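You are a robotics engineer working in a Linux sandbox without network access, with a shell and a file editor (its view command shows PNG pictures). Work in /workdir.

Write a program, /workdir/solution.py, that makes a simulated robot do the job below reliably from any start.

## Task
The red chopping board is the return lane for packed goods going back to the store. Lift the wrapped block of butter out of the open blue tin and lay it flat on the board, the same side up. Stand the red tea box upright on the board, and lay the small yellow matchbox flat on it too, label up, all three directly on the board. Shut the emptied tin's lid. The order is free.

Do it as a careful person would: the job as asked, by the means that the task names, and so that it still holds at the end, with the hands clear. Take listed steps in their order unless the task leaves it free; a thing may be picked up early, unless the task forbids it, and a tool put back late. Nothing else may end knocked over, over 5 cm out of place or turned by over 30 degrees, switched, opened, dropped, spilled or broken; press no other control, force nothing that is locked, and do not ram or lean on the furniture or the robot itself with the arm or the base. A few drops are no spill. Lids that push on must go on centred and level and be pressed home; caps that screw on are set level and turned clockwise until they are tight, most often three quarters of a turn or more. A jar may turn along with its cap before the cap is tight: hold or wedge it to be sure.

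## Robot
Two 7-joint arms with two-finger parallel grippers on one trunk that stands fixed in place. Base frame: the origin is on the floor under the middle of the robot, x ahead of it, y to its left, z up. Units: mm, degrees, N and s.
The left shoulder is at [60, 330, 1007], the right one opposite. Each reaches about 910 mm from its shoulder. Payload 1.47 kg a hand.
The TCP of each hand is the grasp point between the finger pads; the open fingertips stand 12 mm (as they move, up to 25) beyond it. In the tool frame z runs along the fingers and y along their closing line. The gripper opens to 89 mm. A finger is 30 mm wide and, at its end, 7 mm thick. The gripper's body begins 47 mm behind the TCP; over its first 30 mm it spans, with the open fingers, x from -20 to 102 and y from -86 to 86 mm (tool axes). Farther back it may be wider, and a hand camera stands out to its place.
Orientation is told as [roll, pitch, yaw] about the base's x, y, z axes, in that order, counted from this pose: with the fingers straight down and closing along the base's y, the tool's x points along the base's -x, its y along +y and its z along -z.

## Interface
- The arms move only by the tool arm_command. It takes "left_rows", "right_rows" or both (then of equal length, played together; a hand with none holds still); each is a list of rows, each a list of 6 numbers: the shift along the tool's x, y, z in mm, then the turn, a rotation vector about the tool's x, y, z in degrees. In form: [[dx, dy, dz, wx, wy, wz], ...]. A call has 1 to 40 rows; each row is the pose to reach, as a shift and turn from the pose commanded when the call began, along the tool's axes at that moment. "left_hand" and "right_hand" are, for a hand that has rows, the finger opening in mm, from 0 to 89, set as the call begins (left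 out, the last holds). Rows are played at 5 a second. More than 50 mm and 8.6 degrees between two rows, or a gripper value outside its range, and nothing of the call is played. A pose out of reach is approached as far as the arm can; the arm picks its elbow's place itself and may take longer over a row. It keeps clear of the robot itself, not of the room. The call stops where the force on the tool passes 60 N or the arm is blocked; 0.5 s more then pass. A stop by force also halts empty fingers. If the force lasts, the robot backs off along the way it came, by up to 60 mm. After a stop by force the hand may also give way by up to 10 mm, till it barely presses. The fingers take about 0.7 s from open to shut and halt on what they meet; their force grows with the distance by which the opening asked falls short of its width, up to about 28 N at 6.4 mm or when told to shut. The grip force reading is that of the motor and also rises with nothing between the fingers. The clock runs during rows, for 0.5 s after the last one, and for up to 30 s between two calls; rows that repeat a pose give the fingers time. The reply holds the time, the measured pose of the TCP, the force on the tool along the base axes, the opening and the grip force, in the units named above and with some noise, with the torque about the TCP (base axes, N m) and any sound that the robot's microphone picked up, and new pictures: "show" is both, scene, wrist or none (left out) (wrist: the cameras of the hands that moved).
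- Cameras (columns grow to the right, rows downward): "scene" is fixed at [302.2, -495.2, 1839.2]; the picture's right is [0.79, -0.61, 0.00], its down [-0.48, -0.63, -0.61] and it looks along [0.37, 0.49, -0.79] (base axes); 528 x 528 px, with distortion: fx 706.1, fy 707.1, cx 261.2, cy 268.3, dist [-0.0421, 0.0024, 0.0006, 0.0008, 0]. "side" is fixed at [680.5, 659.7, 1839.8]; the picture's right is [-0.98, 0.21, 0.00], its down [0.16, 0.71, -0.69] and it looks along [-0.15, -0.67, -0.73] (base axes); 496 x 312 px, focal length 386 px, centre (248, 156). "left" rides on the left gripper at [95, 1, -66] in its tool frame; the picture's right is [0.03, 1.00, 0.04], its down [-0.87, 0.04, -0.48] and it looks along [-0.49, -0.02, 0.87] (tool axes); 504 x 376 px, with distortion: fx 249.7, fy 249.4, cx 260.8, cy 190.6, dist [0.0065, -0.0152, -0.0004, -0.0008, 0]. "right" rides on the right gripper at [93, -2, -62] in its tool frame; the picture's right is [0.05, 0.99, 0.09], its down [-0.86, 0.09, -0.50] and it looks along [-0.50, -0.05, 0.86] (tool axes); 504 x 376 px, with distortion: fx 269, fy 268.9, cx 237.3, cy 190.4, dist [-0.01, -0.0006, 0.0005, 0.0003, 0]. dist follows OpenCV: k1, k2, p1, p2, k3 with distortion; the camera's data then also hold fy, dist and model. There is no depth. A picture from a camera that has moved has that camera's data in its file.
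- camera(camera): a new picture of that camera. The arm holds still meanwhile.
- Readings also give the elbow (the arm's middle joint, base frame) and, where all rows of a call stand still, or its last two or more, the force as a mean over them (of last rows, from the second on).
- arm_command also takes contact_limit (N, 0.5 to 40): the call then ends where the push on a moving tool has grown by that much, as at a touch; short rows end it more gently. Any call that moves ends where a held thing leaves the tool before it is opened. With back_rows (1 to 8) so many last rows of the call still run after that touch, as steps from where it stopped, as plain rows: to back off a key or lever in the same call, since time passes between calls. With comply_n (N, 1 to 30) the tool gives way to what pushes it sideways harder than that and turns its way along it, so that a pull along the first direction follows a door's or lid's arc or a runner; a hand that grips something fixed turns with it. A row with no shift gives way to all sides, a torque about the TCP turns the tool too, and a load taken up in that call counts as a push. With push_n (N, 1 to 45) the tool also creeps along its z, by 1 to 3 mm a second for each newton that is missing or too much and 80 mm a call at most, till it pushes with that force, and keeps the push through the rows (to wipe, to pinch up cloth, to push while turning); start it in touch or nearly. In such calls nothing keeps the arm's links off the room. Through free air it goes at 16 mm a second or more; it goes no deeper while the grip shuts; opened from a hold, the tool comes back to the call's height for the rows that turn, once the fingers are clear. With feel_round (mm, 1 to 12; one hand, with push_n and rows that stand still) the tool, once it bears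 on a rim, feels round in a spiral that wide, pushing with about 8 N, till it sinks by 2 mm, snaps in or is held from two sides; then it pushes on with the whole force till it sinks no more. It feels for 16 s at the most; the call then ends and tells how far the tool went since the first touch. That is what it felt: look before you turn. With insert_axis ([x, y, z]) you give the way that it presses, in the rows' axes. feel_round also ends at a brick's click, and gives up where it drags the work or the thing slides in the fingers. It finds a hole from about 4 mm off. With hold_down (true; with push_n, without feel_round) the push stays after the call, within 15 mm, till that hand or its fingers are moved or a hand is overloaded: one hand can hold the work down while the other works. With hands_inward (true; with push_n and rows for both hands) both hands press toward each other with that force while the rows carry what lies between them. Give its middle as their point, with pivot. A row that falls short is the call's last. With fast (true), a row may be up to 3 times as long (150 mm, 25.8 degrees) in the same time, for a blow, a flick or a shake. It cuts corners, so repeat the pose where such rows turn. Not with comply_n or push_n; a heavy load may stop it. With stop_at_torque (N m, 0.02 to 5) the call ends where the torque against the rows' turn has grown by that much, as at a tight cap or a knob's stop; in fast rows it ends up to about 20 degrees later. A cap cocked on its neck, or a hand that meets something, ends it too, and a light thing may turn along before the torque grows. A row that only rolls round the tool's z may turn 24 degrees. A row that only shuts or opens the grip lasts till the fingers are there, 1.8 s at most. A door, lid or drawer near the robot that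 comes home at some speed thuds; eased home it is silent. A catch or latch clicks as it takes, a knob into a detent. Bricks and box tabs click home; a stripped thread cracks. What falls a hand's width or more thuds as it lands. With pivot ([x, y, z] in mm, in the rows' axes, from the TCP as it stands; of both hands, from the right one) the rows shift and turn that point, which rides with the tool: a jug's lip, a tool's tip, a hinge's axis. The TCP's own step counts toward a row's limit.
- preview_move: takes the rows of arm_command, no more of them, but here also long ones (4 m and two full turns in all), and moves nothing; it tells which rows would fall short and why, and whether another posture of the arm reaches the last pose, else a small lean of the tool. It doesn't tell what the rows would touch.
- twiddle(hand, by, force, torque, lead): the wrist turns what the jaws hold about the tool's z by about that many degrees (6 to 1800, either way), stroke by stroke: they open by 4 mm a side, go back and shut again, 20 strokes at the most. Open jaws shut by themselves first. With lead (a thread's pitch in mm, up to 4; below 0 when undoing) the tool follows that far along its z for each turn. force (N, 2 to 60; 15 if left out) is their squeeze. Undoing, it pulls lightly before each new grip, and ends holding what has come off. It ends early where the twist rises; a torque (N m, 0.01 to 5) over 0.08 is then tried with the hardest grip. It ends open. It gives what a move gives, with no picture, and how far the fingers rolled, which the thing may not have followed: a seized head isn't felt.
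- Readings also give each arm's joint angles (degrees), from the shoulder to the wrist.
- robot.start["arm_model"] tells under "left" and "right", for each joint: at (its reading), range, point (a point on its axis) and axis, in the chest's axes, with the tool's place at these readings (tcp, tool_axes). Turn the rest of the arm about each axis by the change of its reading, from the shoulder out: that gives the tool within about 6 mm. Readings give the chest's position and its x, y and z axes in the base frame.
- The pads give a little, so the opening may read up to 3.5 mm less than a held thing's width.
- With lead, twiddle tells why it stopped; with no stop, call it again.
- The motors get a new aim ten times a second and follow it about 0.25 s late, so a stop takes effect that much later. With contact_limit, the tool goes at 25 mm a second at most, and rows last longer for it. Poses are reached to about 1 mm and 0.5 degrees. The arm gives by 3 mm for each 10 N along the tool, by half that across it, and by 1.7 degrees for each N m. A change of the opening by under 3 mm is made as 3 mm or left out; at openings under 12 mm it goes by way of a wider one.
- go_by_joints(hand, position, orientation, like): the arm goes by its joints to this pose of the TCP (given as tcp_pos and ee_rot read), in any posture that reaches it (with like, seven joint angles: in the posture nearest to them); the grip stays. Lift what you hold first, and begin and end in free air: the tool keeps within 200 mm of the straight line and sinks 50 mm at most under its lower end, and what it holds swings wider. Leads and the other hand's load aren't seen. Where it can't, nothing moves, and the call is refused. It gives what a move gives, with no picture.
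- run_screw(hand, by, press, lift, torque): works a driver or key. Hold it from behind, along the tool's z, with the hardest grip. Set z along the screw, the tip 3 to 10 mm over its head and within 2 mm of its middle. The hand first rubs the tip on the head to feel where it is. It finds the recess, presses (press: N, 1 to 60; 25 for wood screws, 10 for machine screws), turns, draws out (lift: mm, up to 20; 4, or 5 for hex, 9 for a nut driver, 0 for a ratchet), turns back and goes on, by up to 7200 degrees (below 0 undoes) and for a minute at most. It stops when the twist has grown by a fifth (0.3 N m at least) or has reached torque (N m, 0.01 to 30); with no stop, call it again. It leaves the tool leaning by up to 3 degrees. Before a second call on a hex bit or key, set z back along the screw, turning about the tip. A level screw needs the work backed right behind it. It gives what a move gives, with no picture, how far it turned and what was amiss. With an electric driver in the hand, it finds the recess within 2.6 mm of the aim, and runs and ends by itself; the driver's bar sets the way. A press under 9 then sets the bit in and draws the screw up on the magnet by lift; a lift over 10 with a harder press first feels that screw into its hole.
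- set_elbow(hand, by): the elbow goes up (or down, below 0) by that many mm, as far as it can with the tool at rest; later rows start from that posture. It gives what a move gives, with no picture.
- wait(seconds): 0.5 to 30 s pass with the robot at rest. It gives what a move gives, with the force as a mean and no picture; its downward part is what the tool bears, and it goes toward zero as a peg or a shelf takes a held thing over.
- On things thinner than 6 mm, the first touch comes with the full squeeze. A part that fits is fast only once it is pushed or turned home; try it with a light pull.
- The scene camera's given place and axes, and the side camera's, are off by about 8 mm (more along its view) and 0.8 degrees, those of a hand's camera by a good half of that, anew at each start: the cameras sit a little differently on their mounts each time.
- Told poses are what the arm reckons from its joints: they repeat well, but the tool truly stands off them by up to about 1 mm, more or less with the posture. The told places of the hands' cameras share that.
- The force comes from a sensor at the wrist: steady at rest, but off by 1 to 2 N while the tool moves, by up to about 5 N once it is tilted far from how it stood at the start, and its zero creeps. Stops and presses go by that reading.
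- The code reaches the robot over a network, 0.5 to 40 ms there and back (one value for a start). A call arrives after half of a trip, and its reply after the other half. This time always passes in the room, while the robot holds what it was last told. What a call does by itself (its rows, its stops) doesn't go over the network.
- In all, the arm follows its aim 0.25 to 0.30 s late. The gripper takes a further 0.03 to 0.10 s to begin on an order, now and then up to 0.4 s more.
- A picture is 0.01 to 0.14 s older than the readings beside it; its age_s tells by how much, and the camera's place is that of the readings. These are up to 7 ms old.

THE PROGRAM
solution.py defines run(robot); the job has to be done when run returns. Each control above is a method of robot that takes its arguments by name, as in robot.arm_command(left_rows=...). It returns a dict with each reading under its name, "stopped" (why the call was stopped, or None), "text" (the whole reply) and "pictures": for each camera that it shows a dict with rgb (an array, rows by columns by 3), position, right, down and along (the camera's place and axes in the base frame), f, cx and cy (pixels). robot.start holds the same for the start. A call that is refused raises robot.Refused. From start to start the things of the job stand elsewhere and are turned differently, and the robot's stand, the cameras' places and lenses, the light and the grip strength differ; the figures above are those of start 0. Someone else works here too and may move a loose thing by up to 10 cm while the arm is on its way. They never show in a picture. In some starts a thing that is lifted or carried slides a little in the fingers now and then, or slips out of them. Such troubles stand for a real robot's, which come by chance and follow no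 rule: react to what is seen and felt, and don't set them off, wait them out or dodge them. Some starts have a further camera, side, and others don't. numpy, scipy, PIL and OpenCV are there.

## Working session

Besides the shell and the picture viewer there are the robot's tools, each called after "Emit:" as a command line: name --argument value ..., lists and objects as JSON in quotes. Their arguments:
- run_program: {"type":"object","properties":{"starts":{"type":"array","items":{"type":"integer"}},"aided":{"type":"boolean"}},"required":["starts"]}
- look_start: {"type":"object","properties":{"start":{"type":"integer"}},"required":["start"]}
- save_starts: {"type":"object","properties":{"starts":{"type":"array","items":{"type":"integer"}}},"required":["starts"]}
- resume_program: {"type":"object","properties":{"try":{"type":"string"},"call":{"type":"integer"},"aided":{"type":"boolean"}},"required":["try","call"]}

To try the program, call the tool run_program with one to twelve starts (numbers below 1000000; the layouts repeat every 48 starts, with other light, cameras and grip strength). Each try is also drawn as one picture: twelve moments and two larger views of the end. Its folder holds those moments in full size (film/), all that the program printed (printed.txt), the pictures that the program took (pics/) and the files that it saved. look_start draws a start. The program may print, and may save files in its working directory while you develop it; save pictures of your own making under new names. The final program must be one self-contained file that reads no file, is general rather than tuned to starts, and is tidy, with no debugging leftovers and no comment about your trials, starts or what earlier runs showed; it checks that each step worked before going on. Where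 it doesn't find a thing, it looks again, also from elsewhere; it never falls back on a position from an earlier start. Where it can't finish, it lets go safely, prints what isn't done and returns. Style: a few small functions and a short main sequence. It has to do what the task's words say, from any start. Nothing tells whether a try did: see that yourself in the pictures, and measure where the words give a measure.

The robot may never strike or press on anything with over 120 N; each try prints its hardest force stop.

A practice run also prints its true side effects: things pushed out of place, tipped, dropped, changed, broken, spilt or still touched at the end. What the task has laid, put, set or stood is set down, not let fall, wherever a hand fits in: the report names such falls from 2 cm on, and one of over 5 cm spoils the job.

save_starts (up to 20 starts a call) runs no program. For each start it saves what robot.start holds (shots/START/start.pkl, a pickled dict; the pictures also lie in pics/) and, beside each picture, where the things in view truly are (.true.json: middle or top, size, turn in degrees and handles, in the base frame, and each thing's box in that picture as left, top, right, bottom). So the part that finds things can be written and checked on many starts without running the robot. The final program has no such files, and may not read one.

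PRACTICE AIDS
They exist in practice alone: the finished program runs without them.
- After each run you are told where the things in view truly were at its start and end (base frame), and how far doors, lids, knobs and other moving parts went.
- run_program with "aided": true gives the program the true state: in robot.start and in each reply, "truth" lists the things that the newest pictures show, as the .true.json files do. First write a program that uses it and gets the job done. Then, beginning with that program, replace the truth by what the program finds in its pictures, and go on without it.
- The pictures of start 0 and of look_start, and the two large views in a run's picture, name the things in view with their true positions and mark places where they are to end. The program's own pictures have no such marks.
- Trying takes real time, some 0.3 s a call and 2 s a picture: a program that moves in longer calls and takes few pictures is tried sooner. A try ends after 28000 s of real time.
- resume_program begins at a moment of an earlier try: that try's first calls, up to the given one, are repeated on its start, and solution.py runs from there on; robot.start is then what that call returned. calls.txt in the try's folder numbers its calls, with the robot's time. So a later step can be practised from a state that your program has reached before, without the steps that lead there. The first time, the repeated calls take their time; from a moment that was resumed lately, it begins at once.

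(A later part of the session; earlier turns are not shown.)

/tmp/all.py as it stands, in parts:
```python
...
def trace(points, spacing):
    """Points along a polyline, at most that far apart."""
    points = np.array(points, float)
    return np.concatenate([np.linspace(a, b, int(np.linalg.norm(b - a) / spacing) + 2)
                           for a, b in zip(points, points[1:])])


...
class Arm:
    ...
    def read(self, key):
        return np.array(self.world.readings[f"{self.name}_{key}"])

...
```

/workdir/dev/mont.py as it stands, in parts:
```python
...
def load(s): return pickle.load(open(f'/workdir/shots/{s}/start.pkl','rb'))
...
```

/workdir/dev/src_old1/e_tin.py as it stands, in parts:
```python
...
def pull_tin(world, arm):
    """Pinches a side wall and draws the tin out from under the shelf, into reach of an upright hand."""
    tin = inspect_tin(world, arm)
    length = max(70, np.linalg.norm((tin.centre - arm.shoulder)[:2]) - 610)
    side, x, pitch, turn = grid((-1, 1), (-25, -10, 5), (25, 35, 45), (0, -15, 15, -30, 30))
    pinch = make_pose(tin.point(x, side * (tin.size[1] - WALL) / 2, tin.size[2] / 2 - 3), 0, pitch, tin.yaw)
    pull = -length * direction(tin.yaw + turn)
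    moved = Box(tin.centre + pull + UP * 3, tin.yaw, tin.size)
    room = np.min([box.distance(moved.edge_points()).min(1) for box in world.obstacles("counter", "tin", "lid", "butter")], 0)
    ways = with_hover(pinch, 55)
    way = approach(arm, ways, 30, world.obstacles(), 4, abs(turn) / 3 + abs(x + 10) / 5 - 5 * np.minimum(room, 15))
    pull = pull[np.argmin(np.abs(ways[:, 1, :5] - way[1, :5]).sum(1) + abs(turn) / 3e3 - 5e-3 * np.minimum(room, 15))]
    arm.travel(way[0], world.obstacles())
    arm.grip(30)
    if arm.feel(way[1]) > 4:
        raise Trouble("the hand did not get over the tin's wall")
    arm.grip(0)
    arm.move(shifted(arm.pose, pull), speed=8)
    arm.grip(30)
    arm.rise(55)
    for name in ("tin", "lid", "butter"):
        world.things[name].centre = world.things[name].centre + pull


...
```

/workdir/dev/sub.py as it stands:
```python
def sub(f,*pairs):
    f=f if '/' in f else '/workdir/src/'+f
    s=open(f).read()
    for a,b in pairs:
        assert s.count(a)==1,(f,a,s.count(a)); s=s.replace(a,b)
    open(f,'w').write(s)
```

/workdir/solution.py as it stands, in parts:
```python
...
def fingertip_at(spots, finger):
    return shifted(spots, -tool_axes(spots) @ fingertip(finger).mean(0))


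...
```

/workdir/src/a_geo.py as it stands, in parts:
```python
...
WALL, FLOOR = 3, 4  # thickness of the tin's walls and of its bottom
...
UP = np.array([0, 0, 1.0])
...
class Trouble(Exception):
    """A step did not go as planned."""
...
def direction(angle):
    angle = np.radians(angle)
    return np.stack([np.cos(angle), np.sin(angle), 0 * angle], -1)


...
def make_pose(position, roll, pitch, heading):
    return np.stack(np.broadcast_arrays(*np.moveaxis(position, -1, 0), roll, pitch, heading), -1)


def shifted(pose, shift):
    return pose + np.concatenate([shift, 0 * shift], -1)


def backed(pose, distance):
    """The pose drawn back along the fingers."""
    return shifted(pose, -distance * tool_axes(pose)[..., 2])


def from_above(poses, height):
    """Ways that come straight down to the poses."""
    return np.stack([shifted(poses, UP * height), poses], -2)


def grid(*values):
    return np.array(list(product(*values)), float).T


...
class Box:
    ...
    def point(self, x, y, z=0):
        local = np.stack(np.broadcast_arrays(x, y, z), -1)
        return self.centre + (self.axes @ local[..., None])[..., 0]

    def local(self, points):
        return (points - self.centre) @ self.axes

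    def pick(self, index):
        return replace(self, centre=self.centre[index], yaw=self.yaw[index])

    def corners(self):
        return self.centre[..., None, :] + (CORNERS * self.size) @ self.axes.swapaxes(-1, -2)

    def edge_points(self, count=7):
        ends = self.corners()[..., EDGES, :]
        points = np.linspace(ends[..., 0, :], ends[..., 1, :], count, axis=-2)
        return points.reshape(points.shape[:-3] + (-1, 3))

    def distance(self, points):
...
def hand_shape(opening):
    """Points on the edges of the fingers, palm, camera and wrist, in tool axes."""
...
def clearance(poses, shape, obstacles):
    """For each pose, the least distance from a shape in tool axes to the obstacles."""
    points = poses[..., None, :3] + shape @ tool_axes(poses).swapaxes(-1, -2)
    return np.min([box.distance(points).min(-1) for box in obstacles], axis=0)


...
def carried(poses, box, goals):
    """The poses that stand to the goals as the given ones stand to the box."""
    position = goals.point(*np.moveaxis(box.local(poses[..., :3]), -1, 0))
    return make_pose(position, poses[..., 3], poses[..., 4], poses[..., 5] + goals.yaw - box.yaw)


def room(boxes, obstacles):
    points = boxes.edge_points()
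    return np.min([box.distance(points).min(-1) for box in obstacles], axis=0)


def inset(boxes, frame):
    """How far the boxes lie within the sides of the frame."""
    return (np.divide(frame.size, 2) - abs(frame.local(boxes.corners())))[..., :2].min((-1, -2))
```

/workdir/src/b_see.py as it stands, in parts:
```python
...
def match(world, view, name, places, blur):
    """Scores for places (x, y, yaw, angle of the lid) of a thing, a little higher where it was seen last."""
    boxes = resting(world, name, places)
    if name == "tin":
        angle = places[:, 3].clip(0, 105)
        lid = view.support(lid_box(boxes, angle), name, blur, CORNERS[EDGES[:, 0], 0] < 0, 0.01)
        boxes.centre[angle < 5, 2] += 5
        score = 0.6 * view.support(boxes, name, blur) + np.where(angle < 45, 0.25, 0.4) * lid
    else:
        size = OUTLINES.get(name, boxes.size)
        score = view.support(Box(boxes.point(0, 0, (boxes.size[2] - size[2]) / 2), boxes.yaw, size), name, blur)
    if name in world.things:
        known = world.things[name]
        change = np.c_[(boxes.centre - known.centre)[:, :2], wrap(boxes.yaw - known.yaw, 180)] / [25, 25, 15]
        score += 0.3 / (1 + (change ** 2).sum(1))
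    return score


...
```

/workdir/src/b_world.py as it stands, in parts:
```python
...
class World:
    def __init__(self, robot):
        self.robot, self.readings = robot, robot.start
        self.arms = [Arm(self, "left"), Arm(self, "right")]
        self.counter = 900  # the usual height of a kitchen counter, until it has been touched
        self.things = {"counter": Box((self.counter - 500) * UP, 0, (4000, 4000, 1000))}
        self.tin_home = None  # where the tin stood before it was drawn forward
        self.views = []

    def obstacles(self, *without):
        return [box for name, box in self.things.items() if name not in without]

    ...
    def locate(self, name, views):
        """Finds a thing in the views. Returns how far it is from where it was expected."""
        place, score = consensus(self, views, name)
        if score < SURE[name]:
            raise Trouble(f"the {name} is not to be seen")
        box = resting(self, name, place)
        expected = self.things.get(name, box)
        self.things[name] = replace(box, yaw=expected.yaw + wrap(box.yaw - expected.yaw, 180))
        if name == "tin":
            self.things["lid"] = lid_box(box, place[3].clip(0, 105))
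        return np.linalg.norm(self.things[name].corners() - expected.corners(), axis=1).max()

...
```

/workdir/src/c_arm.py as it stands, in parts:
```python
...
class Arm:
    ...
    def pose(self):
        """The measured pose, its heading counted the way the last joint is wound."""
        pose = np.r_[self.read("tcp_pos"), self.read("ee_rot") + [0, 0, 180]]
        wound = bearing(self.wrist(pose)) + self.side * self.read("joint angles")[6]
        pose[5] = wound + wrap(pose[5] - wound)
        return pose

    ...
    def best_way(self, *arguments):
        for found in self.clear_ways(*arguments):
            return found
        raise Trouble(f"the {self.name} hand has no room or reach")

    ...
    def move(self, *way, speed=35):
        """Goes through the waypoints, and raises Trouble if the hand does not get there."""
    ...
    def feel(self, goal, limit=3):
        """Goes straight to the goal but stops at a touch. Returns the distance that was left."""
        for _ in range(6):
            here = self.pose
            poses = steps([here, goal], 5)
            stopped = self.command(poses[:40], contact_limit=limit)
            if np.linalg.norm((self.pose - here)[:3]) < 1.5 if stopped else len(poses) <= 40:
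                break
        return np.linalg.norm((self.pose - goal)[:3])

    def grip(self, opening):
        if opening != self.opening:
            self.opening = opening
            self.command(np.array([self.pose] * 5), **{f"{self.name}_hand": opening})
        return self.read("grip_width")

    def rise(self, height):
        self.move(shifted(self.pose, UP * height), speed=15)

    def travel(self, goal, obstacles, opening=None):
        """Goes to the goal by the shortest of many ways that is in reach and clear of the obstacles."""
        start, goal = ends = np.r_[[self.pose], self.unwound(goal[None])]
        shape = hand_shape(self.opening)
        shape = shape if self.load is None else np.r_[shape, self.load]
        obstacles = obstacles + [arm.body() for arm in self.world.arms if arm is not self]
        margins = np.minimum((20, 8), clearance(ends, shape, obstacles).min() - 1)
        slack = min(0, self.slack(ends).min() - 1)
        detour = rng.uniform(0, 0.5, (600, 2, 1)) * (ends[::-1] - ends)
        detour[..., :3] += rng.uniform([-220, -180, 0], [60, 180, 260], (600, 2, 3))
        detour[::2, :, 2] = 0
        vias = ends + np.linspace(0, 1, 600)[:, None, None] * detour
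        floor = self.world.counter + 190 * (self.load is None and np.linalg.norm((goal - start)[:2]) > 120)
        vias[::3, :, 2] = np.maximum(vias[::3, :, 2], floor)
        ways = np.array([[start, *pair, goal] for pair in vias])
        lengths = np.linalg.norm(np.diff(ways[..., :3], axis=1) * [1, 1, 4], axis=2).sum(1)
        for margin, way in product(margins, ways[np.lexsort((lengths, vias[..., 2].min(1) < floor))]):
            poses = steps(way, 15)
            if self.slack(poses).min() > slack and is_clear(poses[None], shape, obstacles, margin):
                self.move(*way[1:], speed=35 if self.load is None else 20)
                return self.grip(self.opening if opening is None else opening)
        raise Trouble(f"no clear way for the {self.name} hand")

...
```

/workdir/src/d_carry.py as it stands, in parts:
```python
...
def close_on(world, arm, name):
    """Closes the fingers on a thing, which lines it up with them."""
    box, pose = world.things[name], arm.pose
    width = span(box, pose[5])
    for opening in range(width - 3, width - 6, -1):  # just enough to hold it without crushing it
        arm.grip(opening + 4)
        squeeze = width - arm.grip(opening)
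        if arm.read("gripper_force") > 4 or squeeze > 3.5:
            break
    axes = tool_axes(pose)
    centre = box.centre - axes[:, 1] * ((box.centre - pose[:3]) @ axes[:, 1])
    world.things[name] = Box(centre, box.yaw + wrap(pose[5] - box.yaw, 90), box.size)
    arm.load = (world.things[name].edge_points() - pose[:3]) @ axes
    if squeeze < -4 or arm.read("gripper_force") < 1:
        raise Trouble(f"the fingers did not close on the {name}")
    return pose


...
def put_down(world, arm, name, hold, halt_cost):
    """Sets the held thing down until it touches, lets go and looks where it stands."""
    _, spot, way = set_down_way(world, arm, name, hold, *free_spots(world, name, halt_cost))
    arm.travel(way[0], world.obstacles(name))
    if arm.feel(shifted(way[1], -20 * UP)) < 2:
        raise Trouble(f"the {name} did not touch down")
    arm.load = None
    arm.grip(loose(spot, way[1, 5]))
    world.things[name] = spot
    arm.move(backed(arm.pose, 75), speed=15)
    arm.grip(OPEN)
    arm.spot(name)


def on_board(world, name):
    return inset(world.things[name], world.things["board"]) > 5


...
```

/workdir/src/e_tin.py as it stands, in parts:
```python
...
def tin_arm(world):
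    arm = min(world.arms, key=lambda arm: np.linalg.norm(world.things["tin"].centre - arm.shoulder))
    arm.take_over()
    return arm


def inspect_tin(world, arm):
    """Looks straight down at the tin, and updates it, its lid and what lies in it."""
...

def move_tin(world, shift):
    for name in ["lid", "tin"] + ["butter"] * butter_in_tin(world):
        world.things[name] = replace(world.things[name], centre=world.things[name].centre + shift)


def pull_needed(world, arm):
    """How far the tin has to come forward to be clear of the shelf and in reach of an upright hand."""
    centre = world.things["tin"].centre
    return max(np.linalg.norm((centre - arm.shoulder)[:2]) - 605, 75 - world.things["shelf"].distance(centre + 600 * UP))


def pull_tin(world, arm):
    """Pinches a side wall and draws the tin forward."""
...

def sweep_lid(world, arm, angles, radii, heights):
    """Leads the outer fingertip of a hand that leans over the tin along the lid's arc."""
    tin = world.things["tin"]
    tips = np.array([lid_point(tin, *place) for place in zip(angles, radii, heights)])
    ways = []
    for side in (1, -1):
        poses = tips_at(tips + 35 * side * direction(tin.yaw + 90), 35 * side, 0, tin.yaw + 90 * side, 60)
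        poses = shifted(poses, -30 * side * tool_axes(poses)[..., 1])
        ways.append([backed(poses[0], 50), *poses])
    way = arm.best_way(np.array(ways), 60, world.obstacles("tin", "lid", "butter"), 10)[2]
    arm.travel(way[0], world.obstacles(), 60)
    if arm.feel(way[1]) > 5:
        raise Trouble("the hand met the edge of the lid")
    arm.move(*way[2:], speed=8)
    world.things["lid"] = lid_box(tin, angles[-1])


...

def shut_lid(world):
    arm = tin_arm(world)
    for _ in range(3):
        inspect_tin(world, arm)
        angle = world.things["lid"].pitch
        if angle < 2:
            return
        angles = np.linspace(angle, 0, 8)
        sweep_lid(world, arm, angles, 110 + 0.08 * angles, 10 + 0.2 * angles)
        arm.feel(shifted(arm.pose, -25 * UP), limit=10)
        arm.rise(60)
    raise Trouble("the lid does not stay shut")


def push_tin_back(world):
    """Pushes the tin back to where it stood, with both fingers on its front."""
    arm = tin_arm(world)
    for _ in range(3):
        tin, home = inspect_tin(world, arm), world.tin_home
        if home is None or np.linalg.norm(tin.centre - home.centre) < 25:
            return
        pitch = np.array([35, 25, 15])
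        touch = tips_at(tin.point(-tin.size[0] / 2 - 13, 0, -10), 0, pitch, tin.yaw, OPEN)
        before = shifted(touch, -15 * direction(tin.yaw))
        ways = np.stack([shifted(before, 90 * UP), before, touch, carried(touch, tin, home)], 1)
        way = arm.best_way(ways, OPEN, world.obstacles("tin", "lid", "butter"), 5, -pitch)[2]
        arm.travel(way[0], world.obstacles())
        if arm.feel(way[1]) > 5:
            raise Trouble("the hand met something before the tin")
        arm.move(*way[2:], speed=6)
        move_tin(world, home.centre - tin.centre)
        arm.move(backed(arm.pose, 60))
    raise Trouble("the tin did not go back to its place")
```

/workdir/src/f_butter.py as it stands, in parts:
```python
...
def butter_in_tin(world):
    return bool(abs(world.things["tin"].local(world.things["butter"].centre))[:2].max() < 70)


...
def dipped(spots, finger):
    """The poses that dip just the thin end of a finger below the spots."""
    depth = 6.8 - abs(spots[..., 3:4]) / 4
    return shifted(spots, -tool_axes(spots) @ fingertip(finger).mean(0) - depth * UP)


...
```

```bash
cd /workdir && cat src/f_butter.py src/g_main.py; cat dev/aided.sh; cat dev/w1.py
```

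```text
# ---------------------------------------------------------------- the butter in the tin
# The hand fits round the butter only when it lies near the middle of the tin, along a diagonal,
# so a fingertip first pushes it there. A place of the butter is (x, y, turn in radians) in the
# axes of the tin, and points in those axes are complex numbers.

BUTTER, INSIDE = np.divide(SIZES["butter"][:2], 2), np.divide(SIZES["tin"][:2], 2) - WALL
M=dict(f=0.5,w=0.4,g=54)


def butter_in_tin(world):
    return bool(abs(world.things["tin"].local(world.things["butter"].centre))[:2].max() < 70)


def round_butter(world):
    """The obstacles round the butter. The lid counts as thick, so that no part of the hand gets behind it."""
    lid = world.things["lid"]
    return world.obstacles("butter") + [replace(lid, centre=lid.point(-6, 0, 46), size=np.add(lid.size, [12, 0, 96]))]


def awkwardness(places):
    """Below 1 where the fingers get round the butter."""
    askew = abs(wrap(np.degrees(places[..., 2]), 180)) - 39
    return np.hypot(np.hypot(places[..., 0], places[..., 1]) / 22, askew / 24)


def depths(places, points):
    """The points in the axes of the butter, and how deep they lie under its ends and its sides."""
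    local = (points - (places[..., :1] + 1j * places[..., 1:2])) * np.exp(-1j * places[..., 2:])
    return local, BUTTER[0] - abs(local.real), BUTTER[1] - abs(local.imag)


def shove(lever, normal, depth, drag, friction):
    """How the butter gives way to a contact that reaches that deep into it and drags along it."""
    gyration=M['g']
    lever, depth, drag = lever / normal / gyration, depth.clip(0), (drag / normal).imag
    a, b = -lever.imag, lever.real
    rub = ((1 + a * a) * drag - a * b * depth) / np.maximum((1 + b * b) * depth - a * b * drag, 1e-6)
    rub = rub.clip(-friction, friction)
    push = depth / np.maximum(1 + a * (a + b * rub), 0.5)
    shift = push * (1 + 1j * rub) * normal
    return np.stack([shift.real, shift.imag, push * (a + b * rub) / gyration], -1)


def slide(places, points, step):
    """Where the butter gets to after a small step of the fingertip's points, and how far it is jammed."""
    each, moved = np.arange(len(places)), np.zeros_like(places)
    for _ in range(3):
        now = places + moved
        local, end, side = depths(now, points)
        deepest, turn = (each, np.minimum(end, side).argmax(1)), np.exp(1j * now[:, 2])
        local, end, side = local[deepest], end[deepest], side[deepest]
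        normal = -np.where(end < side, np.copysign(1, local.real), 1j * np.copysign(1, local.imag))
        contacts = [(local * turn, normal * turn, np.minimum(end, side), step, M['f'])]
        for axis, unit in enumerate((1, 1j)):
            out = np.copysign(1, now[:, axis]) * unit
            corner = (np.copysign(BUTTER[0], (out / turn).real) + 1j * np.copysign(BUTTER[1], (out / turn).imag)) * turn
            contacts.append((corner, -out, abs(now[:, axis]) + (corner / out).real - INSIDE[axis], 0, M['w']))
        for lever, normal, depth, drag, friction in contacts:
            moved += shove(lever, normal, depth, drag - moved[:, 0] - 1j * (moved[:, 1] + moved[:, 2] * lever), friction)
    return places + moved, np.minimum(end, side)


def roll_out(places, tips, count=16):
    """The places along strokes, given by the fingertip's points at both ends, up to any jam."""
    step, found, free = (tips[:, 1] - tips[:, 0]) / count, [places], np.ones(len(places), bool)
    for number in range(1, count + 1):
        places, jam = slide(found[-1], tips[:, 0] + number * step, step[:, 0])
        free &= jam < 1.2
        found.append(np.where(free[:, None], places, found[-1]))
    return np.stack(found[1:], 1)


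def fingertip(finger):
    """Points round the tip. A finger is given as the opening with the sign of its side, or as 0 for both, shut."""
    x, y = grid((-15.5, -5, 5, 15.5), (-7 * (finger <= 0), 7 * (finger >= 0)))
    return np.c_[x, finger / 2 + y, np.full(8, linkage(abs(finger))[1])]


def dipped(spots, finger):
    """The poses that dip just the thin end of a finger below the spots."""
    depth = 6.8 - abs(spots[..., 3:4]) / 4
    return shifted(spots, -tool_axes(spots) @ fingertip(finger).mean(0) - depth * UP)


def fingertip_spots(world, finger, heading):
    """Spots level with the butter's top where a finger can dip while the hand keeps off the tin's walls."""
    tin, level = world.things["tin"], world.things["butter"].top
    scan, spots = np.arange(-66, 67), []
    for roll in range(-21, 22, 7):
        pose = dipped(make_pose(level * UP, roll, 0, heading), finger)
        points = pose[:3] + hand_shape(abs(finger)) @ tool_axes(pose).T
        free = abs(abs(points[points[:, 2] < tin.top + 3, :2] + scan[:, None, None]) - INSIDE - WALL / 2).min(1) > 4.5
        if free.any(0).all():
            x, y = scan[(abs(rng.uniform(-66, 66, (50, 2, 1)) - scan) + 999 * ~free.T).argmin(-1)].T
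            spots.extend(make_pose(tin.point(x, y, level - tin.centre[2]), roll, 0, tin.yaw + heading))
    return spots


def strokes(world, arm, finger):
    """Strokes that touch nothing but the butter: the finger, and its spots and its tip's points at both ends."""
    pools = [fingertip_spots(world, finger, heading) for heading in range(0, 360, 10)]
    ends = arm.unwound(np.concatenate([rng.choice(pool, (2 * len(pool), 2)) for pool in pools if pool]))
    length = np.linalg.norm((ends[:, 1] - ends[:, 0])[:, :2], axis=1)
    ends = np.unique(ends[(length > 12) & (length < 70) & (abs(ends[:, 1, 3]) < 10)], axis=0)
    ways = dipped(np.linspace(ends[:, 0], ends[:, 1], 3, axis=1), finger)
    ways = np.concatenate([ways, shifted(ways[:, ::2], 85 * UP)], 1)
    usable = arm.slack(ways).min(1) > 3
    usable[usable] = is_clear(ways[usable], hand_shape(abs(finger)), round_butter(world), 2.5)
    tips = ways[usable, :3:2, None, :3] + fingertip(finger) @ tool_axes(ends[usable]).swapaxes(-1, -2)
    return np.full(len(tips), finger), ends[usable], world.things["tin"].local(tips) @ [1, 1j, 0]


def plan_push(place, tips):
    """The stroke, and the share of it, that begins the best series of up to three pushes."""
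    places, costs, firsts, best = place[None], np.zeros(1), None, (np.inf, None)
    for _ in range(3):
        state, stroke = rng.integers((len(places), len(tips)), size=(80000, 2)).T
        gap = -np.minimum(*depths(places[state], tips[stroke, 0])[1:]).max(1)
        state, stroke = np.unique(np.c_[state, stroke][(gap > 3.5) & (gap < 18)], axis=0).T
        ends = roll_out(places[state], tips[stroke])
        push, step = np.nonzero(abs((ends - places[state, None]) / [4, 4, 0.07]).max(-1) > 1)
        if len(push) == 0:
            break
        firsts = np.c_[stroke[push], (step + 1) / ends.shape[1]] if firsts is None else firsts[state[push]]
        places = ends[push, step]
        costs = costs[state[push]] + 0.2 + 0.08 * awkwardness(places)
        order = np.argsort(costs + awkwardness(places).clip(0.45), kind="stable")
        best = min(best, (costs[order[0]] + max(awkwardness(places[order[0]]), 0.45), tuple(firsts[order[0]])))
        if best[0] < costs.min() + 0.75:
            break
        distinct = order[np.sort(np.unique(np.round(places[order] / [5, 5, 0.1]), axis=0, return_index=True)[1])[:100]]
        places, costs, firsts = places[distinct], costs[distinct], firsts[distinct]
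    if best[1] is None:
        raise Trouble("no finger gets down beside the butter")
    return int(best[1][0]), best[1][1]


def push_butter(world, arm):
    tin, butter = world.things["tin"], world.things["butter"]
    fingers, ends, tips = map(np.concatenate, zip(*(strokes(world, arm, finger) for finger in (0, 46, -46))))
    place=np.r_[tin.local(butter.centre)[:2], np.radians(butter.yaw - tin.yaw)]
    index, share = plan_push(place, tips)
    start, end = ends[index]
    way = fingertip_at(np.linspace(start, start + share * (end - start), 10), fingers[index])
    rec=dict(place=place,tips=tips[index],share=share,opening=fingers[index],way=way,tin=vars(tin),butter=vars(butter),pred=roll_out(place[None],tips[index][None])[0,round(share*16)-1]); world.robot.moves.append((-1,rec))
    arm.travel(shifted(way[0], UP * 85), world.obstacles(), int(abs(fingers[index])))
    rec['left']=arm.feel(way[0]); rec['p0']=arm.pose; f0=arm.read('ft_force'); rec['f']=f0*0
    if rec['left'] < 3.5:
        way[:, 2] += (arm.pose[2] - way[0, 2] + 0.5) * bool(world.readings["stopped"])
        arm.move(*way[1:], speed=4)
        rec['p1']=arm.pose; rec['f']=arm.read('ft_force')-f0
        arm.move(way[-2])
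    say('   push o%d %s %s len %.0f left %.1f F %s pred %s %.0f'%(fingers[index],wrap(start[3:]-[0,0,tin.yaw]),way[-1,3:5],share*np.linalg.norm((end-start)[:2]),rec['left'],rec['f'],rec['pred'][:2],wrap(np.degrees(rec['pred'][2]),180)))
    arm.rise(85)


def butter_ways(world, arm, opening, margin):
    """Yields ways on which the fingers go down round the butter and swing it to the middle of the tin.

    The knuckles stay near the middle all along, so at first the hand leans toward the butter.
    """
    tin, butter, obstacles = world.things["tin"], world.things["butter"], round_butter(world)
    along, depth, turn, x, y = grid(range(-9, 10, 3), (8, 11, 15, 20), range(24, 49, 2), (-3, 0, 3), (-6, -3, 0, 3, 6))
    heading = tin.yaw + 180 + np.copysign(turn, wrap(butter.yaw - tin.yaw, 180))
    tips = butter.point(along, 0, butter.size[2] / 2 - depth)
    twist = abs(wrap(heading - butter.yaw, 180))
    lean = (tips - tin.point(x, y)) @ [1, 1j, 0] / np.exp(1j * np.radians(heading))
    roll, pitch, swing = np.degrees(-lean.imag / 75), np.degrees(lean.real / 75), lean.imag[:, None] * direction(heading - 90)
    ways = from_above(tips_at(tips, roll, pitch, heading, opening), 105)
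    held = Box(butter.centre + swing, heading, butter.size)
    fits = (twist < opening - 54) & (inset(held, tin) > WALL - 2)
    cost = abs(along) + twist / 3 + abs(turn - 38) / 2 + np.hypot(x, y) / 2 - depth / 2
    for _, index, way in arm.clear_ways(ways[fits], opening, obstacles + [butter], margin, cost[fits]):
        upright = tips_at((tips + swing)[fits][index], 0, *way[1, 4:], opening)
        if arm.slack(upright) > 0 and clearance(upright, hand_shape(opening), obstacles) > margin:
            yield *way, upright


def grasp_butter(world, arm):
    """Takes hold of the butter if there is room for the hand, and returns the pose of the hold."""
    for margin, opening in product((4.5, 3), (70, 66, 76, 82)):
        for above, round_it, upright in butter_ways(world, arm, opening, margin):
            arm.travel(above, world.obstacles(), opening)
            left = arm.feel(round_it); say('   grasp m%.1f o%d %s left %.1f'%(margin,opening,wrap(round_it[3:]-[0,0,world.things['tin'].yaw]),left))
            if left > 4:
                raise Trouble("the hand met something on its way to the butter")
            arm.move(upright, speed=4)
            return close_on(world, arm, "butter")


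def lift_butter(world):
    """Makes room round the butter and lifts it out of the tin. Returns the arm and the pose of its hold."""
    arm = tin_arm(world)
    for _ in range(16):
        inspect_tin(world, arm)
        if pull_needed(world, arm) > 20:
            pull_tin(world, arm)
        elif world.things["lid"].pitch < 96:
            open_lid(world, arm)
        elif (hold := grasp_butter(world, arm)) is not None:
            arm.rise(world.things["tin"].size[2] + 15)
            return arm, hold
        else:
            push_butter(world, arm)
    raise Trouble("the fingers find no room round the butter")


# ---------------------------------------------------------------- the job

def touch_board(world):
    """Finds the height of the counter by touching the board."""
    board = world.things["board"]
    y, turn = grid(range(-120, 121, 20), range(-60, 61, 20))
    ways = from_above(tips_at(board.point(-65, y, 6), 0, 35, board.yaw + turn, OPEN), 70)
    arm, way = best_arm(world, ways, world.obstacles("board", "counter"), 35, abs(y) / 20 + abs(turn) / 5)
    arm.travel(way[0], world.obstacles(), OPEN)
    if not 1 < arm.feel(shifted(way[1], -25 * UP), limit=4) < 55:
        raise Trouble("the hand did not find the top of the board")
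    lowest = (arm.pose[2] + hand_shape(OPEN) @ tool_axes(arm.pose)[2]).min()
    world.counter = lowest - board.size[2]
    arm.rise(70)
    world.locate_all()


def clear_hands(world):
    """Sets down whatever is held, lets go and parks both hands."""
    for arm in world.arms:
        with suppress(Trouble, world.robot.Refused):
            if arm.load is not None and arm.read("gripper_force") > 1:
                arm.feel(shifted(arm.pose, (world.counter + 25 - arm.pose[2]) * UP))
            if arm.load is not None or arm.read("gripper_force") > 5 and arm.read("grip_width") > 1:
                arm.grip(min(OPEN, int(arm.read("grip_width")) + 16))
            arm.load = None
            if arm.pose[2] < world.counter + 160:
                arm.rise(min(100, world.counter + 165 - arm.pose[2]))
        with suppress(Trouble, world.robot.Refused):
            arm.park()


def attempt(world, step, *arguments):
    """Does a step; after trouble it clears the hands, looks round and tries again."""
    for _ in range(4):
        try:
            step(world, *arguments)
            return True
        except (Trouble, world.robot.Refused) as trouble:
            print(f"{step.__name__}: {trouble}")
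            clear_hands(world)
            with suppress(Trouble):
                world.survey()
    return False


def left_undone(world):
    undone = [f"the {name} is not on the board" for name in GOODS if not on_board(world, name)]
    if world.things["lid"].pitch > 2:
        undone.append("the lid is not shut")
    if world.tin_home and np.linalg.norm(world.things["tin"].centre - world.tin_home.centre) > 40:
        undone.append("the tin is not back in its place")
    return undone


def run(robot):
    world = World(robot)
    if not (attempt(world, World.survey) and attempt(world, touch_board)):
        print("Nothing is done: the things were not found.")
        return
    for _ in range(2):
        for name in GOODS:
            attempt(world, bring_to_board, name)
        if not butter_in_tin(world):
            attempt(world, shut_lid)
        attempt(world, push_tin_back)
        clear_hands(world)
        attempt(world, World.survey)
        if not left_undone(world):
            print("Done.")
            return
    print("Not done:", "; ".join(left_undone(world)))
#!/bin/bash
cd /workdir; cat src/a_geo.py src/b_see.py src/c_arm.py src/b_world.py src/d_carry.py src/e_tin.py src/f_butter.py src/g_main.py > dev/clean.py
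cat dev/clean.py dev/aid.py dev/w1.py "$@" > solution.py; python -c "import ast;ast.parse(open('solution.py').read())"

# ---- logging of the vision against the truth
LOG=open('trace.txt','w')
def say(*a): print(*a,file=LOG,flush=True)
_loc=World.locate
def _locate(s,name,views):
    try: d=_loc(s,name,views)
    except Trouble: say('   see %s FAILED %.2f'%(name,_last[0])); raise
    b=s.things[name]; t=s.robot.box(name) if s.robot.K else None; o='   see %s #%d s%.2f moved %.0f'%(name,len(s.robot.log)-1,_last[0],d)
    if t is not None:
        e=np.linalg.norm((b.centre-t.centre)[:2]); o+=' err %s %.1f'%(b.centre-t.centre,wrap(b.yaw-t.yaw,180))
        if name=='tin': o+=' lid %.0f/%.0f'%(s.things['lid'].pitch,s.robot.box('lid').pitch)
        if e>8 or abs(wrap(b.yaw-t.yaw,180))>8: o+=' BAD'
    if name=='butter' and butter_in_tin(s): o+=' rel %s %.0f'%(s.things['tin'].local(b.centre)[:2],wrap(b.yaw-s.things['tin'].yaw,180))
    say(o); return d
World.locate=_locate
_con=consensus; _last=[0]
def consensus(*a):
    r=_con(*a); _last[0]=r[1]; return r
_fc=find_cup
def find_cup(w,v):
    r=_fc(w,v); say('   cup',r and r.centre,'%.2f'%getattr(w,'cupvotes',0)); return r
def _tr(f):
    def g(*a,**k):
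        if a[0].robot.n>MAXCALLS: raise SystemExit('too long')
        r=f(*a,**k)
        if r is not False and not (r is None and f.__name__=='grasp_butter'): say(f.__name__,*[x.name if isinstance(x,Arm) else x for x in a if isinstance(x,(str,Arm))],'t=%.0f call %d'%(a[0].readings['time_s'],a[0].robot.n))
        return r
    g.__name__=f.__name__; return g
for _n in 'touch_board pick_up put_down pull_tin open_lid push_butter centre_butter grasp_butter shut_lid push_tin_back clear_hands'.split():
    if _n in globals(): globals()[_n]=_tr(globals()[_n])
_co=close_on
def close_on(w,arm,name):
    try: return _co(w,arm,name)
    finally: say('   grip',name,arm.opening,arm.read('grip_width'),arm.read('gripper_force'))
MAXCALLS=600
_run=run
def run(robot):
    spy=Spy(robot)
    try: _run(spy)
    finally: pickle.dump(spy.log,open('log.pkl','wb')); pickle.dump(spy.moves,open('moves.pkl','wb')); print('t=%.0f calls %d'%(spy.last['time_s'],spy.n))
```

```bash
cd /workdir && cat dev/aid.py; cat dev/sub.py; cat dev/pp.py; ls runs | tail -20; df -h /workdir | tail -1; du -sh runs
```

```text
# ======== practice aid: truth instead of vision, logging
import pickle
np.set_printoptions(precision=1,suppress=True,linewidth=200)
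class Spy:
    def __init__(s,robot): s.r=robot; s.start=robot.start; s.Refused=robot.Refused; s.K={}; s.log=[]; s.moves=[]; s.n=0; s.last=robot.start; s.note(robot.start,'start')
    def note(s,r,n):
        for t in r.get('truth',[]) or []: s.K[t['name']]=t
        for c,p in (r.get('pictures') or {}).items(): s.log.append((n,c,dict(p,rgb=cv2.imencode('.jpg',np.array(p['rgb']),[1,98,cv2.IMWRITE_JPEG_SAMPLING_FACTOR,cv2.IMWRITE_JPEG_SAMPLING_FACTOR_444])[1]),r.get('truth'),dict(s.K),{k:v for k,v in s.last.items() if k.startswith(('left_','right_'))}))
        if r.get('heard'): say('   heard',r['heard'])
    def __getattr__(s,n):
        def f(**kw):
            r=getattr(s.r,n)(**kw); s.n+=1; s.note(r,n)
            if 'left_tcp_pos' in r: s.last=r; s.moves.append((s.n,{k:v for k,v in r.items() if k not in('pictures','text','truth')}))
            return r
        return f
    def fresh(s):
        for c in ('scene','side','right','left'):
            tr=s.r.camera(camera=c).get('truth',[]) or []
            for t in tr: s.K[t['name']]=t
            if {'butter','pantry tin lid'}<={t['name'] for t in tr}: return
        print('stale')
    def box(s,name):
        if name in('tin','lid'):
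            L=s.K['pantry tin lid']; yaw=float(bearing(np.array(L['axis']))-90); tin=Box(np.array(L['pivot'])-65*direction(yaw)-52*UP,yaw,SIZES['tin'],name="tin")
            return tin if name=='tin' else lid_box(tin,L['now'])
        t=s.K.get({'board':'chopping board','cup':'mate cup'}.get(name,name))
        if t is None: return None
        return Box(np.array(t['centre'],float),wrap(t['yaw'],180),SIZES[name])
    def rel(s,tag=''):
        tin,b=s.box('tin'),s.box('butter')
        print(tag,'butter',tin.local(b.centre)[:2],'%.0f'%wrap(b.yaw-tin.yaw,180),'tin',tin.centre[:2],'%.0f'%tin.yaw,'lid %.0f'%s.box('lid').pitch)
def sub(f,*pairs):
    f=f if '/' in f else '/workdir/src/'+f
    s=open(f).read()
    for a,b in pairs:
        assert s.count(a)==1,(f,a,s.count(a)); s=s.replace(a,b)
    open(f,'w').write(s)
# compact list of the pushes in a trace
import sys,re
for d in sys.argv[1:]:
    L=open(f'/workdir/runs/{d}/trace.txt').read().split('\n'); print(d); rel=''
    for i,l in enumerate(L):
        if ' rel ' in l: rel=l.split(' rel ')[1]
        if l.startswith('   push'):
            nx=[x for x in L[i:i+5] if ' rel ' in x]; t=[x for x in L[i:i+5] if 'see tin' in x]
            print(re.sub(' +',' ',' '.join([rel,'|',l[8:],'|',nx[0].split(' rel ')[1] if nx else '-', 'tin '+t[0].split('moved ')[1].split()[0]+' '+t[0].split('/')[-1] if t else ''])).replace('[ ','['))
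        elif re.match('grasp|pull|open|clear',l): print(l)
028_start20
028_start25
028_start27
029_start0
030_start27
031_start19
031_start2
032_start11
032_start2
032_start31
032_start35
033_start31
034_start31
035_start31
036_start31
037_start31
038_start31
039_start35
040_start35
041_start35
/dev/vda        252G  2.4G   79G   3% /
860M	runs
```

```bash
cd /workdir && grep -h heard runs/*/trace.txt runs/*/printed.txt 2>/dev/null | sort | uniq -c | sort -rn | head; cat runs/032_start11/trace.txt | tail -42; python - <<'E'
import pickle,numpy as np,glob
np.set_printoptions(precision=1,suppress=True,linewidth=200)
for d in ['032_start35','032_start11','032_start2']:
    M=pickle.load(open(f'/workdir/runs/{d}/moves.pkl','rb'))
    n=[int(l.split()[-1]) for l in open(f'/workdir/runs/{d}/trace.txt') if l.startswith('touch_board')][0]
    print(d)
    for k,r in M:
        if n-5<=k<=n: print(k,r['stopped'] and r['stopped'][:60],*[np.array(r[f'{h}_{x}']) for h in('left','right') for x in('tcp_pos','ee_rot','ft_force')])
E
```

```text
      8    heard thud
      6    heard click
      1      {'heard': 'crack', 'stops so far': 1}
grasp_butter right t=1148 call 440
   see butter #71 s1.17 moved 7 err [0.9 1.6 0.7] -1.2
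put_down right butter t=1168 call 449
   see butter #72 s1.24 moved 1 err [1.1 2.1 0.7] -0.5
   see butter #73 s1.06 moved 1 err [1.  1.1 0.7] -0.4
   grip butter 52 53.2 5.1
pick_up butter t=1191 call 460
   see butter #74 s1.22 moved 1 err [-0.   1.1  0.7] 0.2
put_down left butter t=1203 call 467
   see tin #75 s1.17 moved 1 err [ 0.9 -0.2  0.7] -1.0 lid 105/105
   heard click
   see tin #76 s0.99 moved 9 err [0.2 0.4 0.7] -0.8 lid 0/-0
shut_lid t=1243 call 483
   see tin #77 s1.03 moved 0 err [0.1 0.3 0.7] -0.8 lid 0/-0
   see tin #78 s0.89 moved 23 err [-0.2 -0.2  0.7] -0.8 lid 0/-0
push_tin_back t=1258 call 491
clear_hands t=1261 call 492
   see tin #83 s1.03 moved 8 err [ 7.5 -1.7  0.7] -1.3 lid 46/-0
   see board #84 s0.94 moved 2 err [-2.3  1.4  0.7] 0.6
   see tea box #85 s1.14 moved 1 err [-2.3 -0.7  0.7] -1.0
   see matchbox #86 s1.23 moved 1 err [ 1.4 -0.2  0.7] -0.1
   see tin #86 s1.05 moved 9 err [ 1.2 -5.2  0.7] -0.5 lid 47/-0
   see board #86 s0.98 moved 2 err [-3.8  1.8  0.7] 0.4
   see tea box #86 s1.14 moved 2 err [-3.4 -1.7  0.7] -0.6
   see matchbox #86 s1.23 moved 1 err [ 1.8 -0.4  0.7] -0.3
   see butter #86 s1.22 moved 2 err [-1.9  1.9  0.7] 0.4
   cup [679.6 404.6 944.2] 2.12
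   see tin #87 s1.00 moved 5 err [-0.  -0.4  0.7] -0.7 lid 0/-0
shut_lid t=1294 call 508
   see tin #88 s1.02 moved 0 err [-0.2 -0.5  0.7] -0.7 lid 0/-0
push_tin_back t=1295 call 510
clear_hands t=1299 call 511
   see tin #93 s1.01 moved 8 err [ 7.2 -3.2  0.7] -0.8 lid 46/-0
   see board #94 s0.93 moved 2 err [-2.8  1.4  0.7] 0.5
   see tea box #95 s1.15 moved 1 err [-3.2 -0.9  0.7] -0.8
   see matchbox #96 s1.23 moved 1 err [ 1.5 -0.9  0.7] -0.3
   see tin #96 s1.03 moved 0 err [ 7.1 -3.4  0.7] -0.9 lid 46/-0
   see board #96 s0.98 moved 2 err [-3.5  2.5  0.7] 0.4
   see tea box #96 s1.15 moved 0 err [-3.1 -0.8  0.7] -0.8
   see matchbox #96 s1.23 moved 0 err [ 1.1 -0.9  0.7] -0.3
   see butter #96 s1.22 moved 1 err [-2.4  2.5  0.7] 0.6
   cup [679.7 405.4 944.2] 2.15Traceback (most recent call last):
  File "<stdin>", line 4, in <module>
EOFError: Ran out of input
```

```bash
cd /workdir && cp -r src dev/src_old4 && ls -la runs/032_*/*.pkl; python - <<'E'
import pickle,numpy as np,glob
np.set_printoptions(precision=1,suppress=True,linewidth=220)
for p in sorted(glob.glob('/workdir/runs/0[23]*/moves.pkl')):
    d=p.split('/')[-2]
    try:
        M=pickle.load(open(p,'rb'))
        L=open(f'/workdir/runs/{d}/trace.txt').read().split('\n')
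        i=[i for i,l in enumerate(L) if l.startswith('touch_board')][0]; n=int(L[i].split()[-1])
    except Exception as e: continue
    print(d,[l for l in L[:i] if 'see board' in l][-1])
    for k,r in M:
        if n-4<=k<n: 
            h=min(('left','right'),key=lambda h:r[h+'_tcp_pos'][2])
            print('  ',k,r['stopped'] and r['stopped'][:40],*[np.array(r[f'{h}_{x}']) for x in('tcp_pos','ee_rot','ft_force')])
E
```

```text
-rw-r--r-- 1 agent agent 10525379 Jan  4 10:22 runs/032_start11/log.pkl
-rw-r--r-- 1 agent agent        0 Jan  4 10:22 runs/032_start11/moves.pkl
-rw-r--r-- 1 agent agent 10583717 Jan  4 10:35 runs/032_start2/log.pkl
-rw-r--r-- 1 agent agent        0 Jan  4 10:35 runs/032_start2/moves.pkl
-rw-r--r-- 1 agent agent 12155904 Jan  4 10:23 runs/032_start31/log.pkl
-rw-r--r-- 1 agent agent        0 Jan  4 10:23 runs/032_start31/moves.pkl
-rw-r--r-- 1 agent agent 14728898 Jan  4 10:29 runs/032_start35/log.pkl
-rw-r--r-- 1 agent agent        0 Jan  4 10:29 runs/032_start35/moves.pkl
031_start19    see board #9 s1.17 moved 2 err [ 1.9 -0.5 -1.1] 0.3
   14 None [ 638.8 -304.2 1037.5] [  0.   35.6 149. ] [-0.4  0.1  1. ]
   15 None [ 666.6 -322.5  990.7] [ -0.1  34.8 146.9] [-0.3  0.1  1.1]
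   16 stopped in row 15 (right hand): the forc [ 665.9 -321.9  929.6] [  0.   34.7 147.5] [-0.1  0.3  1.5]
   17 stopped in row 2 (right hand): the force [ 665.8 -321.7  929.6] [  0.   34.7 147.4] [-0.7  0.2  1.7]
031_start2    see board #39 s1.10 moved 5 err [-4.6  0.3  0.2] 0.4
   51 None [ 358.9  552.6 1071.2] [   0.1   36.6 -130. ] [0.1 0.2 0. ]
   52 None [393.8 618.2 993. ] [  -0.5   35.3 -132.6] [0.2 0.1 0.1]
   53 stopped in row 16 (left hand): the force [394.2 616.7 926.9] [   0.    35.1 -132.9] [-0.2  0.3  0.5]
   54 stopped in row 2 (left hand): the force  [393.9 616.3 926.9] [   0.    35.1 -132.9] [-0.4  0.1  0.7]Traceback (most recent call last):
  File "<stdin>", line 10, in <module>
IndexError: list index out of range
```

```bash
cd /workdir && python - <<'E'
import sys; sys.path.insert(0,'dev')
from sub import sub
sub('f_butter.py',('way = fingertip_at(','way = dipped('),
('''        inspect_tin(world, arm)
        if pull_needed(world, arm) > 20:
            pull_tin(world, arm)
''','''        tin = inspect_tin(world, arm)
        world.tin_home = world.tin_home or tin
        if tin.offset(place := work_place(world, arm)) > (45 if place is world.tin_home else 25):
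            drag_tin(world, arm, place)
'''))
sub('a_geo.py',('''    def edge_points(self''','''    def offset(self, other):
        """The greatest distance between corresponding corners."""
        return np.linalg.norm(self.corners() - other.corners(), axis=-1).max()

    def edge_points(self'''))
sub('b_world.py',('''        return np.linalg.norm(self.things[name].corners() - expected.corners(), axis=1).max()''','''        return self.things[name].offset(expected)'''),
('place[3].clip(0, 105))','place[3].clip(0, self.lid_limit))'),
('''        self.tin_home = None  # where the tin stood before it was drawn forward
''','''        self.tin_home = None  # where the tin stood before it was touched
        self.lid_limit = 105  # how far the lid may be open
        self.set_down = set()  # the goods that a hand has set down where they are
'''))
sub('b_see.py',('places[:, 3].clip(0, 105)','places[:, 3].clip(0, world.lid_limit)'))
s=open('src/e_tin.py').read()
a=s.index('def move_tin'); b=s.index('def sweep_lid')
s=s[:a]+'''def note_tin_at(world, goal):
    """Notes that the tin has been moved, with its lid and what lies in it."""
    tin = world.things["tin"]
    for name in ["lid", "tin"] + ["butter"] * butter_in_tin(world):
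        box = world.things[name]
        world.things[name] = replace(box, centre=goal.point(*tin.local(box.centre)), yaw=box.yaw + goal.yaw - tin.yaw)


def work_place(world, arm):
    """The tin's own place, or one before it, that is clear of the shelf and in reach of an upright hand."""
    home, turn = world.tin_home, np.array([0, -15, 15, -30, 30])
    length = max(np.linalg.norm((home.centre - arm.shoulder)[:2]) - 605,
                 75 - world.things["shelf"].distance(home.centre + 600 * UP))
    places = replace(home, centre=home.centre - length * direction(home.yaw + turn), yaw=home.yaw + 0 * turn)
    space = room(places, world.obstacles("counter", "tin", "lid", "butter"))
    return home if length < 20 else places.pick(np.argmin(abs(turn) / 3 - 5 * np.minimum(space, 15)))


def drag_tin(world, arm, goal):
    """Pinches a side wall and slides the tin to the goal."""
    tin = world.things["tin"]
    if room(goal, world.obstacles("counter", "tin", "lid", "butter")) < 0:
        raise Trouble("there is no room before the tin")
    side, x, pitch = grid((-1, 1), (-25, -10, 5), (25, 35, 45))
    pinch = make_pose(tin.point(x, side * (tin.size[1] - WALL) / 2, tin.size[2] / 2 - 3), 0, pitch, tin.yaw)
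    there = clearance(carried(pinch, tin, goal), hand_shape(30), world.obstacles("tin", "lid", "butter"))
    cost = abs(x + 10) / 5 - np.minimum(there, 15)
    way = arm.best_way(from_above(pinch, 55), 30, world.obstacles(), 4, cost)[2]
    arm.travel(way[0], world.obstacles(), 30)
    if arm.feel(way[1]) > 4:
        raise Trouble("the hand did not get over the tin's wall")
    arm.grip(0)
    arm.move(carried(arm.pose, tin, goal), speed=8)
    note_tin_at(world, goal)
    arm.grip(30)
    arm.rise(55)


'''+s[b:]
a=s.index('def shut_lid'); b=s.index('def push_tin_back')
s=s[:a]+'''def shut_lid(world):
    """Swings the lid down and presses it, harder each time, until its catch holds it."""
    arm = tin_arm(world)
    for force in (10, 25, 40):
        tin = inspect_tin(world, arm)
        if world.things["lid"].pitch > 60 and tin.offset(place := work_place(world, arm)) > 25:
            drag_tin(world, arm, place)
            inspect_tin(world, arm)
        angles = np.linspace(world.things["lid"].pitch, 0, 8)
        sweep_lid(world, arm, angles, 110 + 0.08 * angles, 10 + 0.2 * angles)
        arm.feel(shifted(arm.pose, -35 * UP), limit=force)
        arm.rise(60)
        inspect_tin(world, arm)
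        if world.things["lid"].pitch < 2:
            world.lid_limit = 0
            return
    raise Trouble("the lid does not stay shut")


'''+s[b:]
s=s.replace('move_tin(world, home.centre - tin.centre)','note_tin_at(world, home)')
open('src/e_tin.py','w').write(s)
sub('d_carry.py',('range(width - 3, width - 6, -1)','range(width - 3, width - 9, -1)'),
('''        if arm.read("gripper_force") > 4 or squeeze > 3.5:''','''        if arm.read("gripper_force") > 4.5:'''),
('''    arm.load = (world''','''    world.set_down.discard(name)
    arm.load = (world'''),
('''    world.things[name] = spot
''','''    world.things[name] = spot
    world.set_down.add(name)
'''),
('''    return inset(world.things[name], world.things["board"]) > 5''','''    return name in world.set_down and inset(world.things[name], world.things["board"]) > 5'''))
sub('g_main.py',('''        if not butter_in_tin(world):
''','''        if world.lid_limit and not butter_in_tin(world):
'''),('for _ in range(4):','for _ in range(6):'),
('''    if world.things["lid"].pitch > 2:''','''    if world.lid_limit:'''),
('''                arm.rise(min(100, world.counter + 165 - arm.pose[2]))''','''                arm.retreat(min(100, world.counter + 165 - arm.pose[2]))'''))
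sub('c_arm.py',('''    def travel(self''','''    def retreat(self, length):
        """Goes straight up or back along the fingers, whichever leaves more room."""
        ways = np.linspace(self.pose, [shifted(self.pose, UP * length), backed(self.pose, length)], 8, axis=1)
        space = clearance(ways, hand_shape(self.opening), self.world.obstacles()).clip(max=10)
        self.move(ways[space.sum(1).argmax(), -1], speed=15)

    def travel(self'''))
sub('/workdir/dev/w1.py',('pull_tin','drag_tin'),('MAXCALLS=600','MAXCALLS=400'))
E
dev/aided.sh; grep -n "pull_needed\|pull_tin\|move_tin" solution.py
```

```text
(no output)
```

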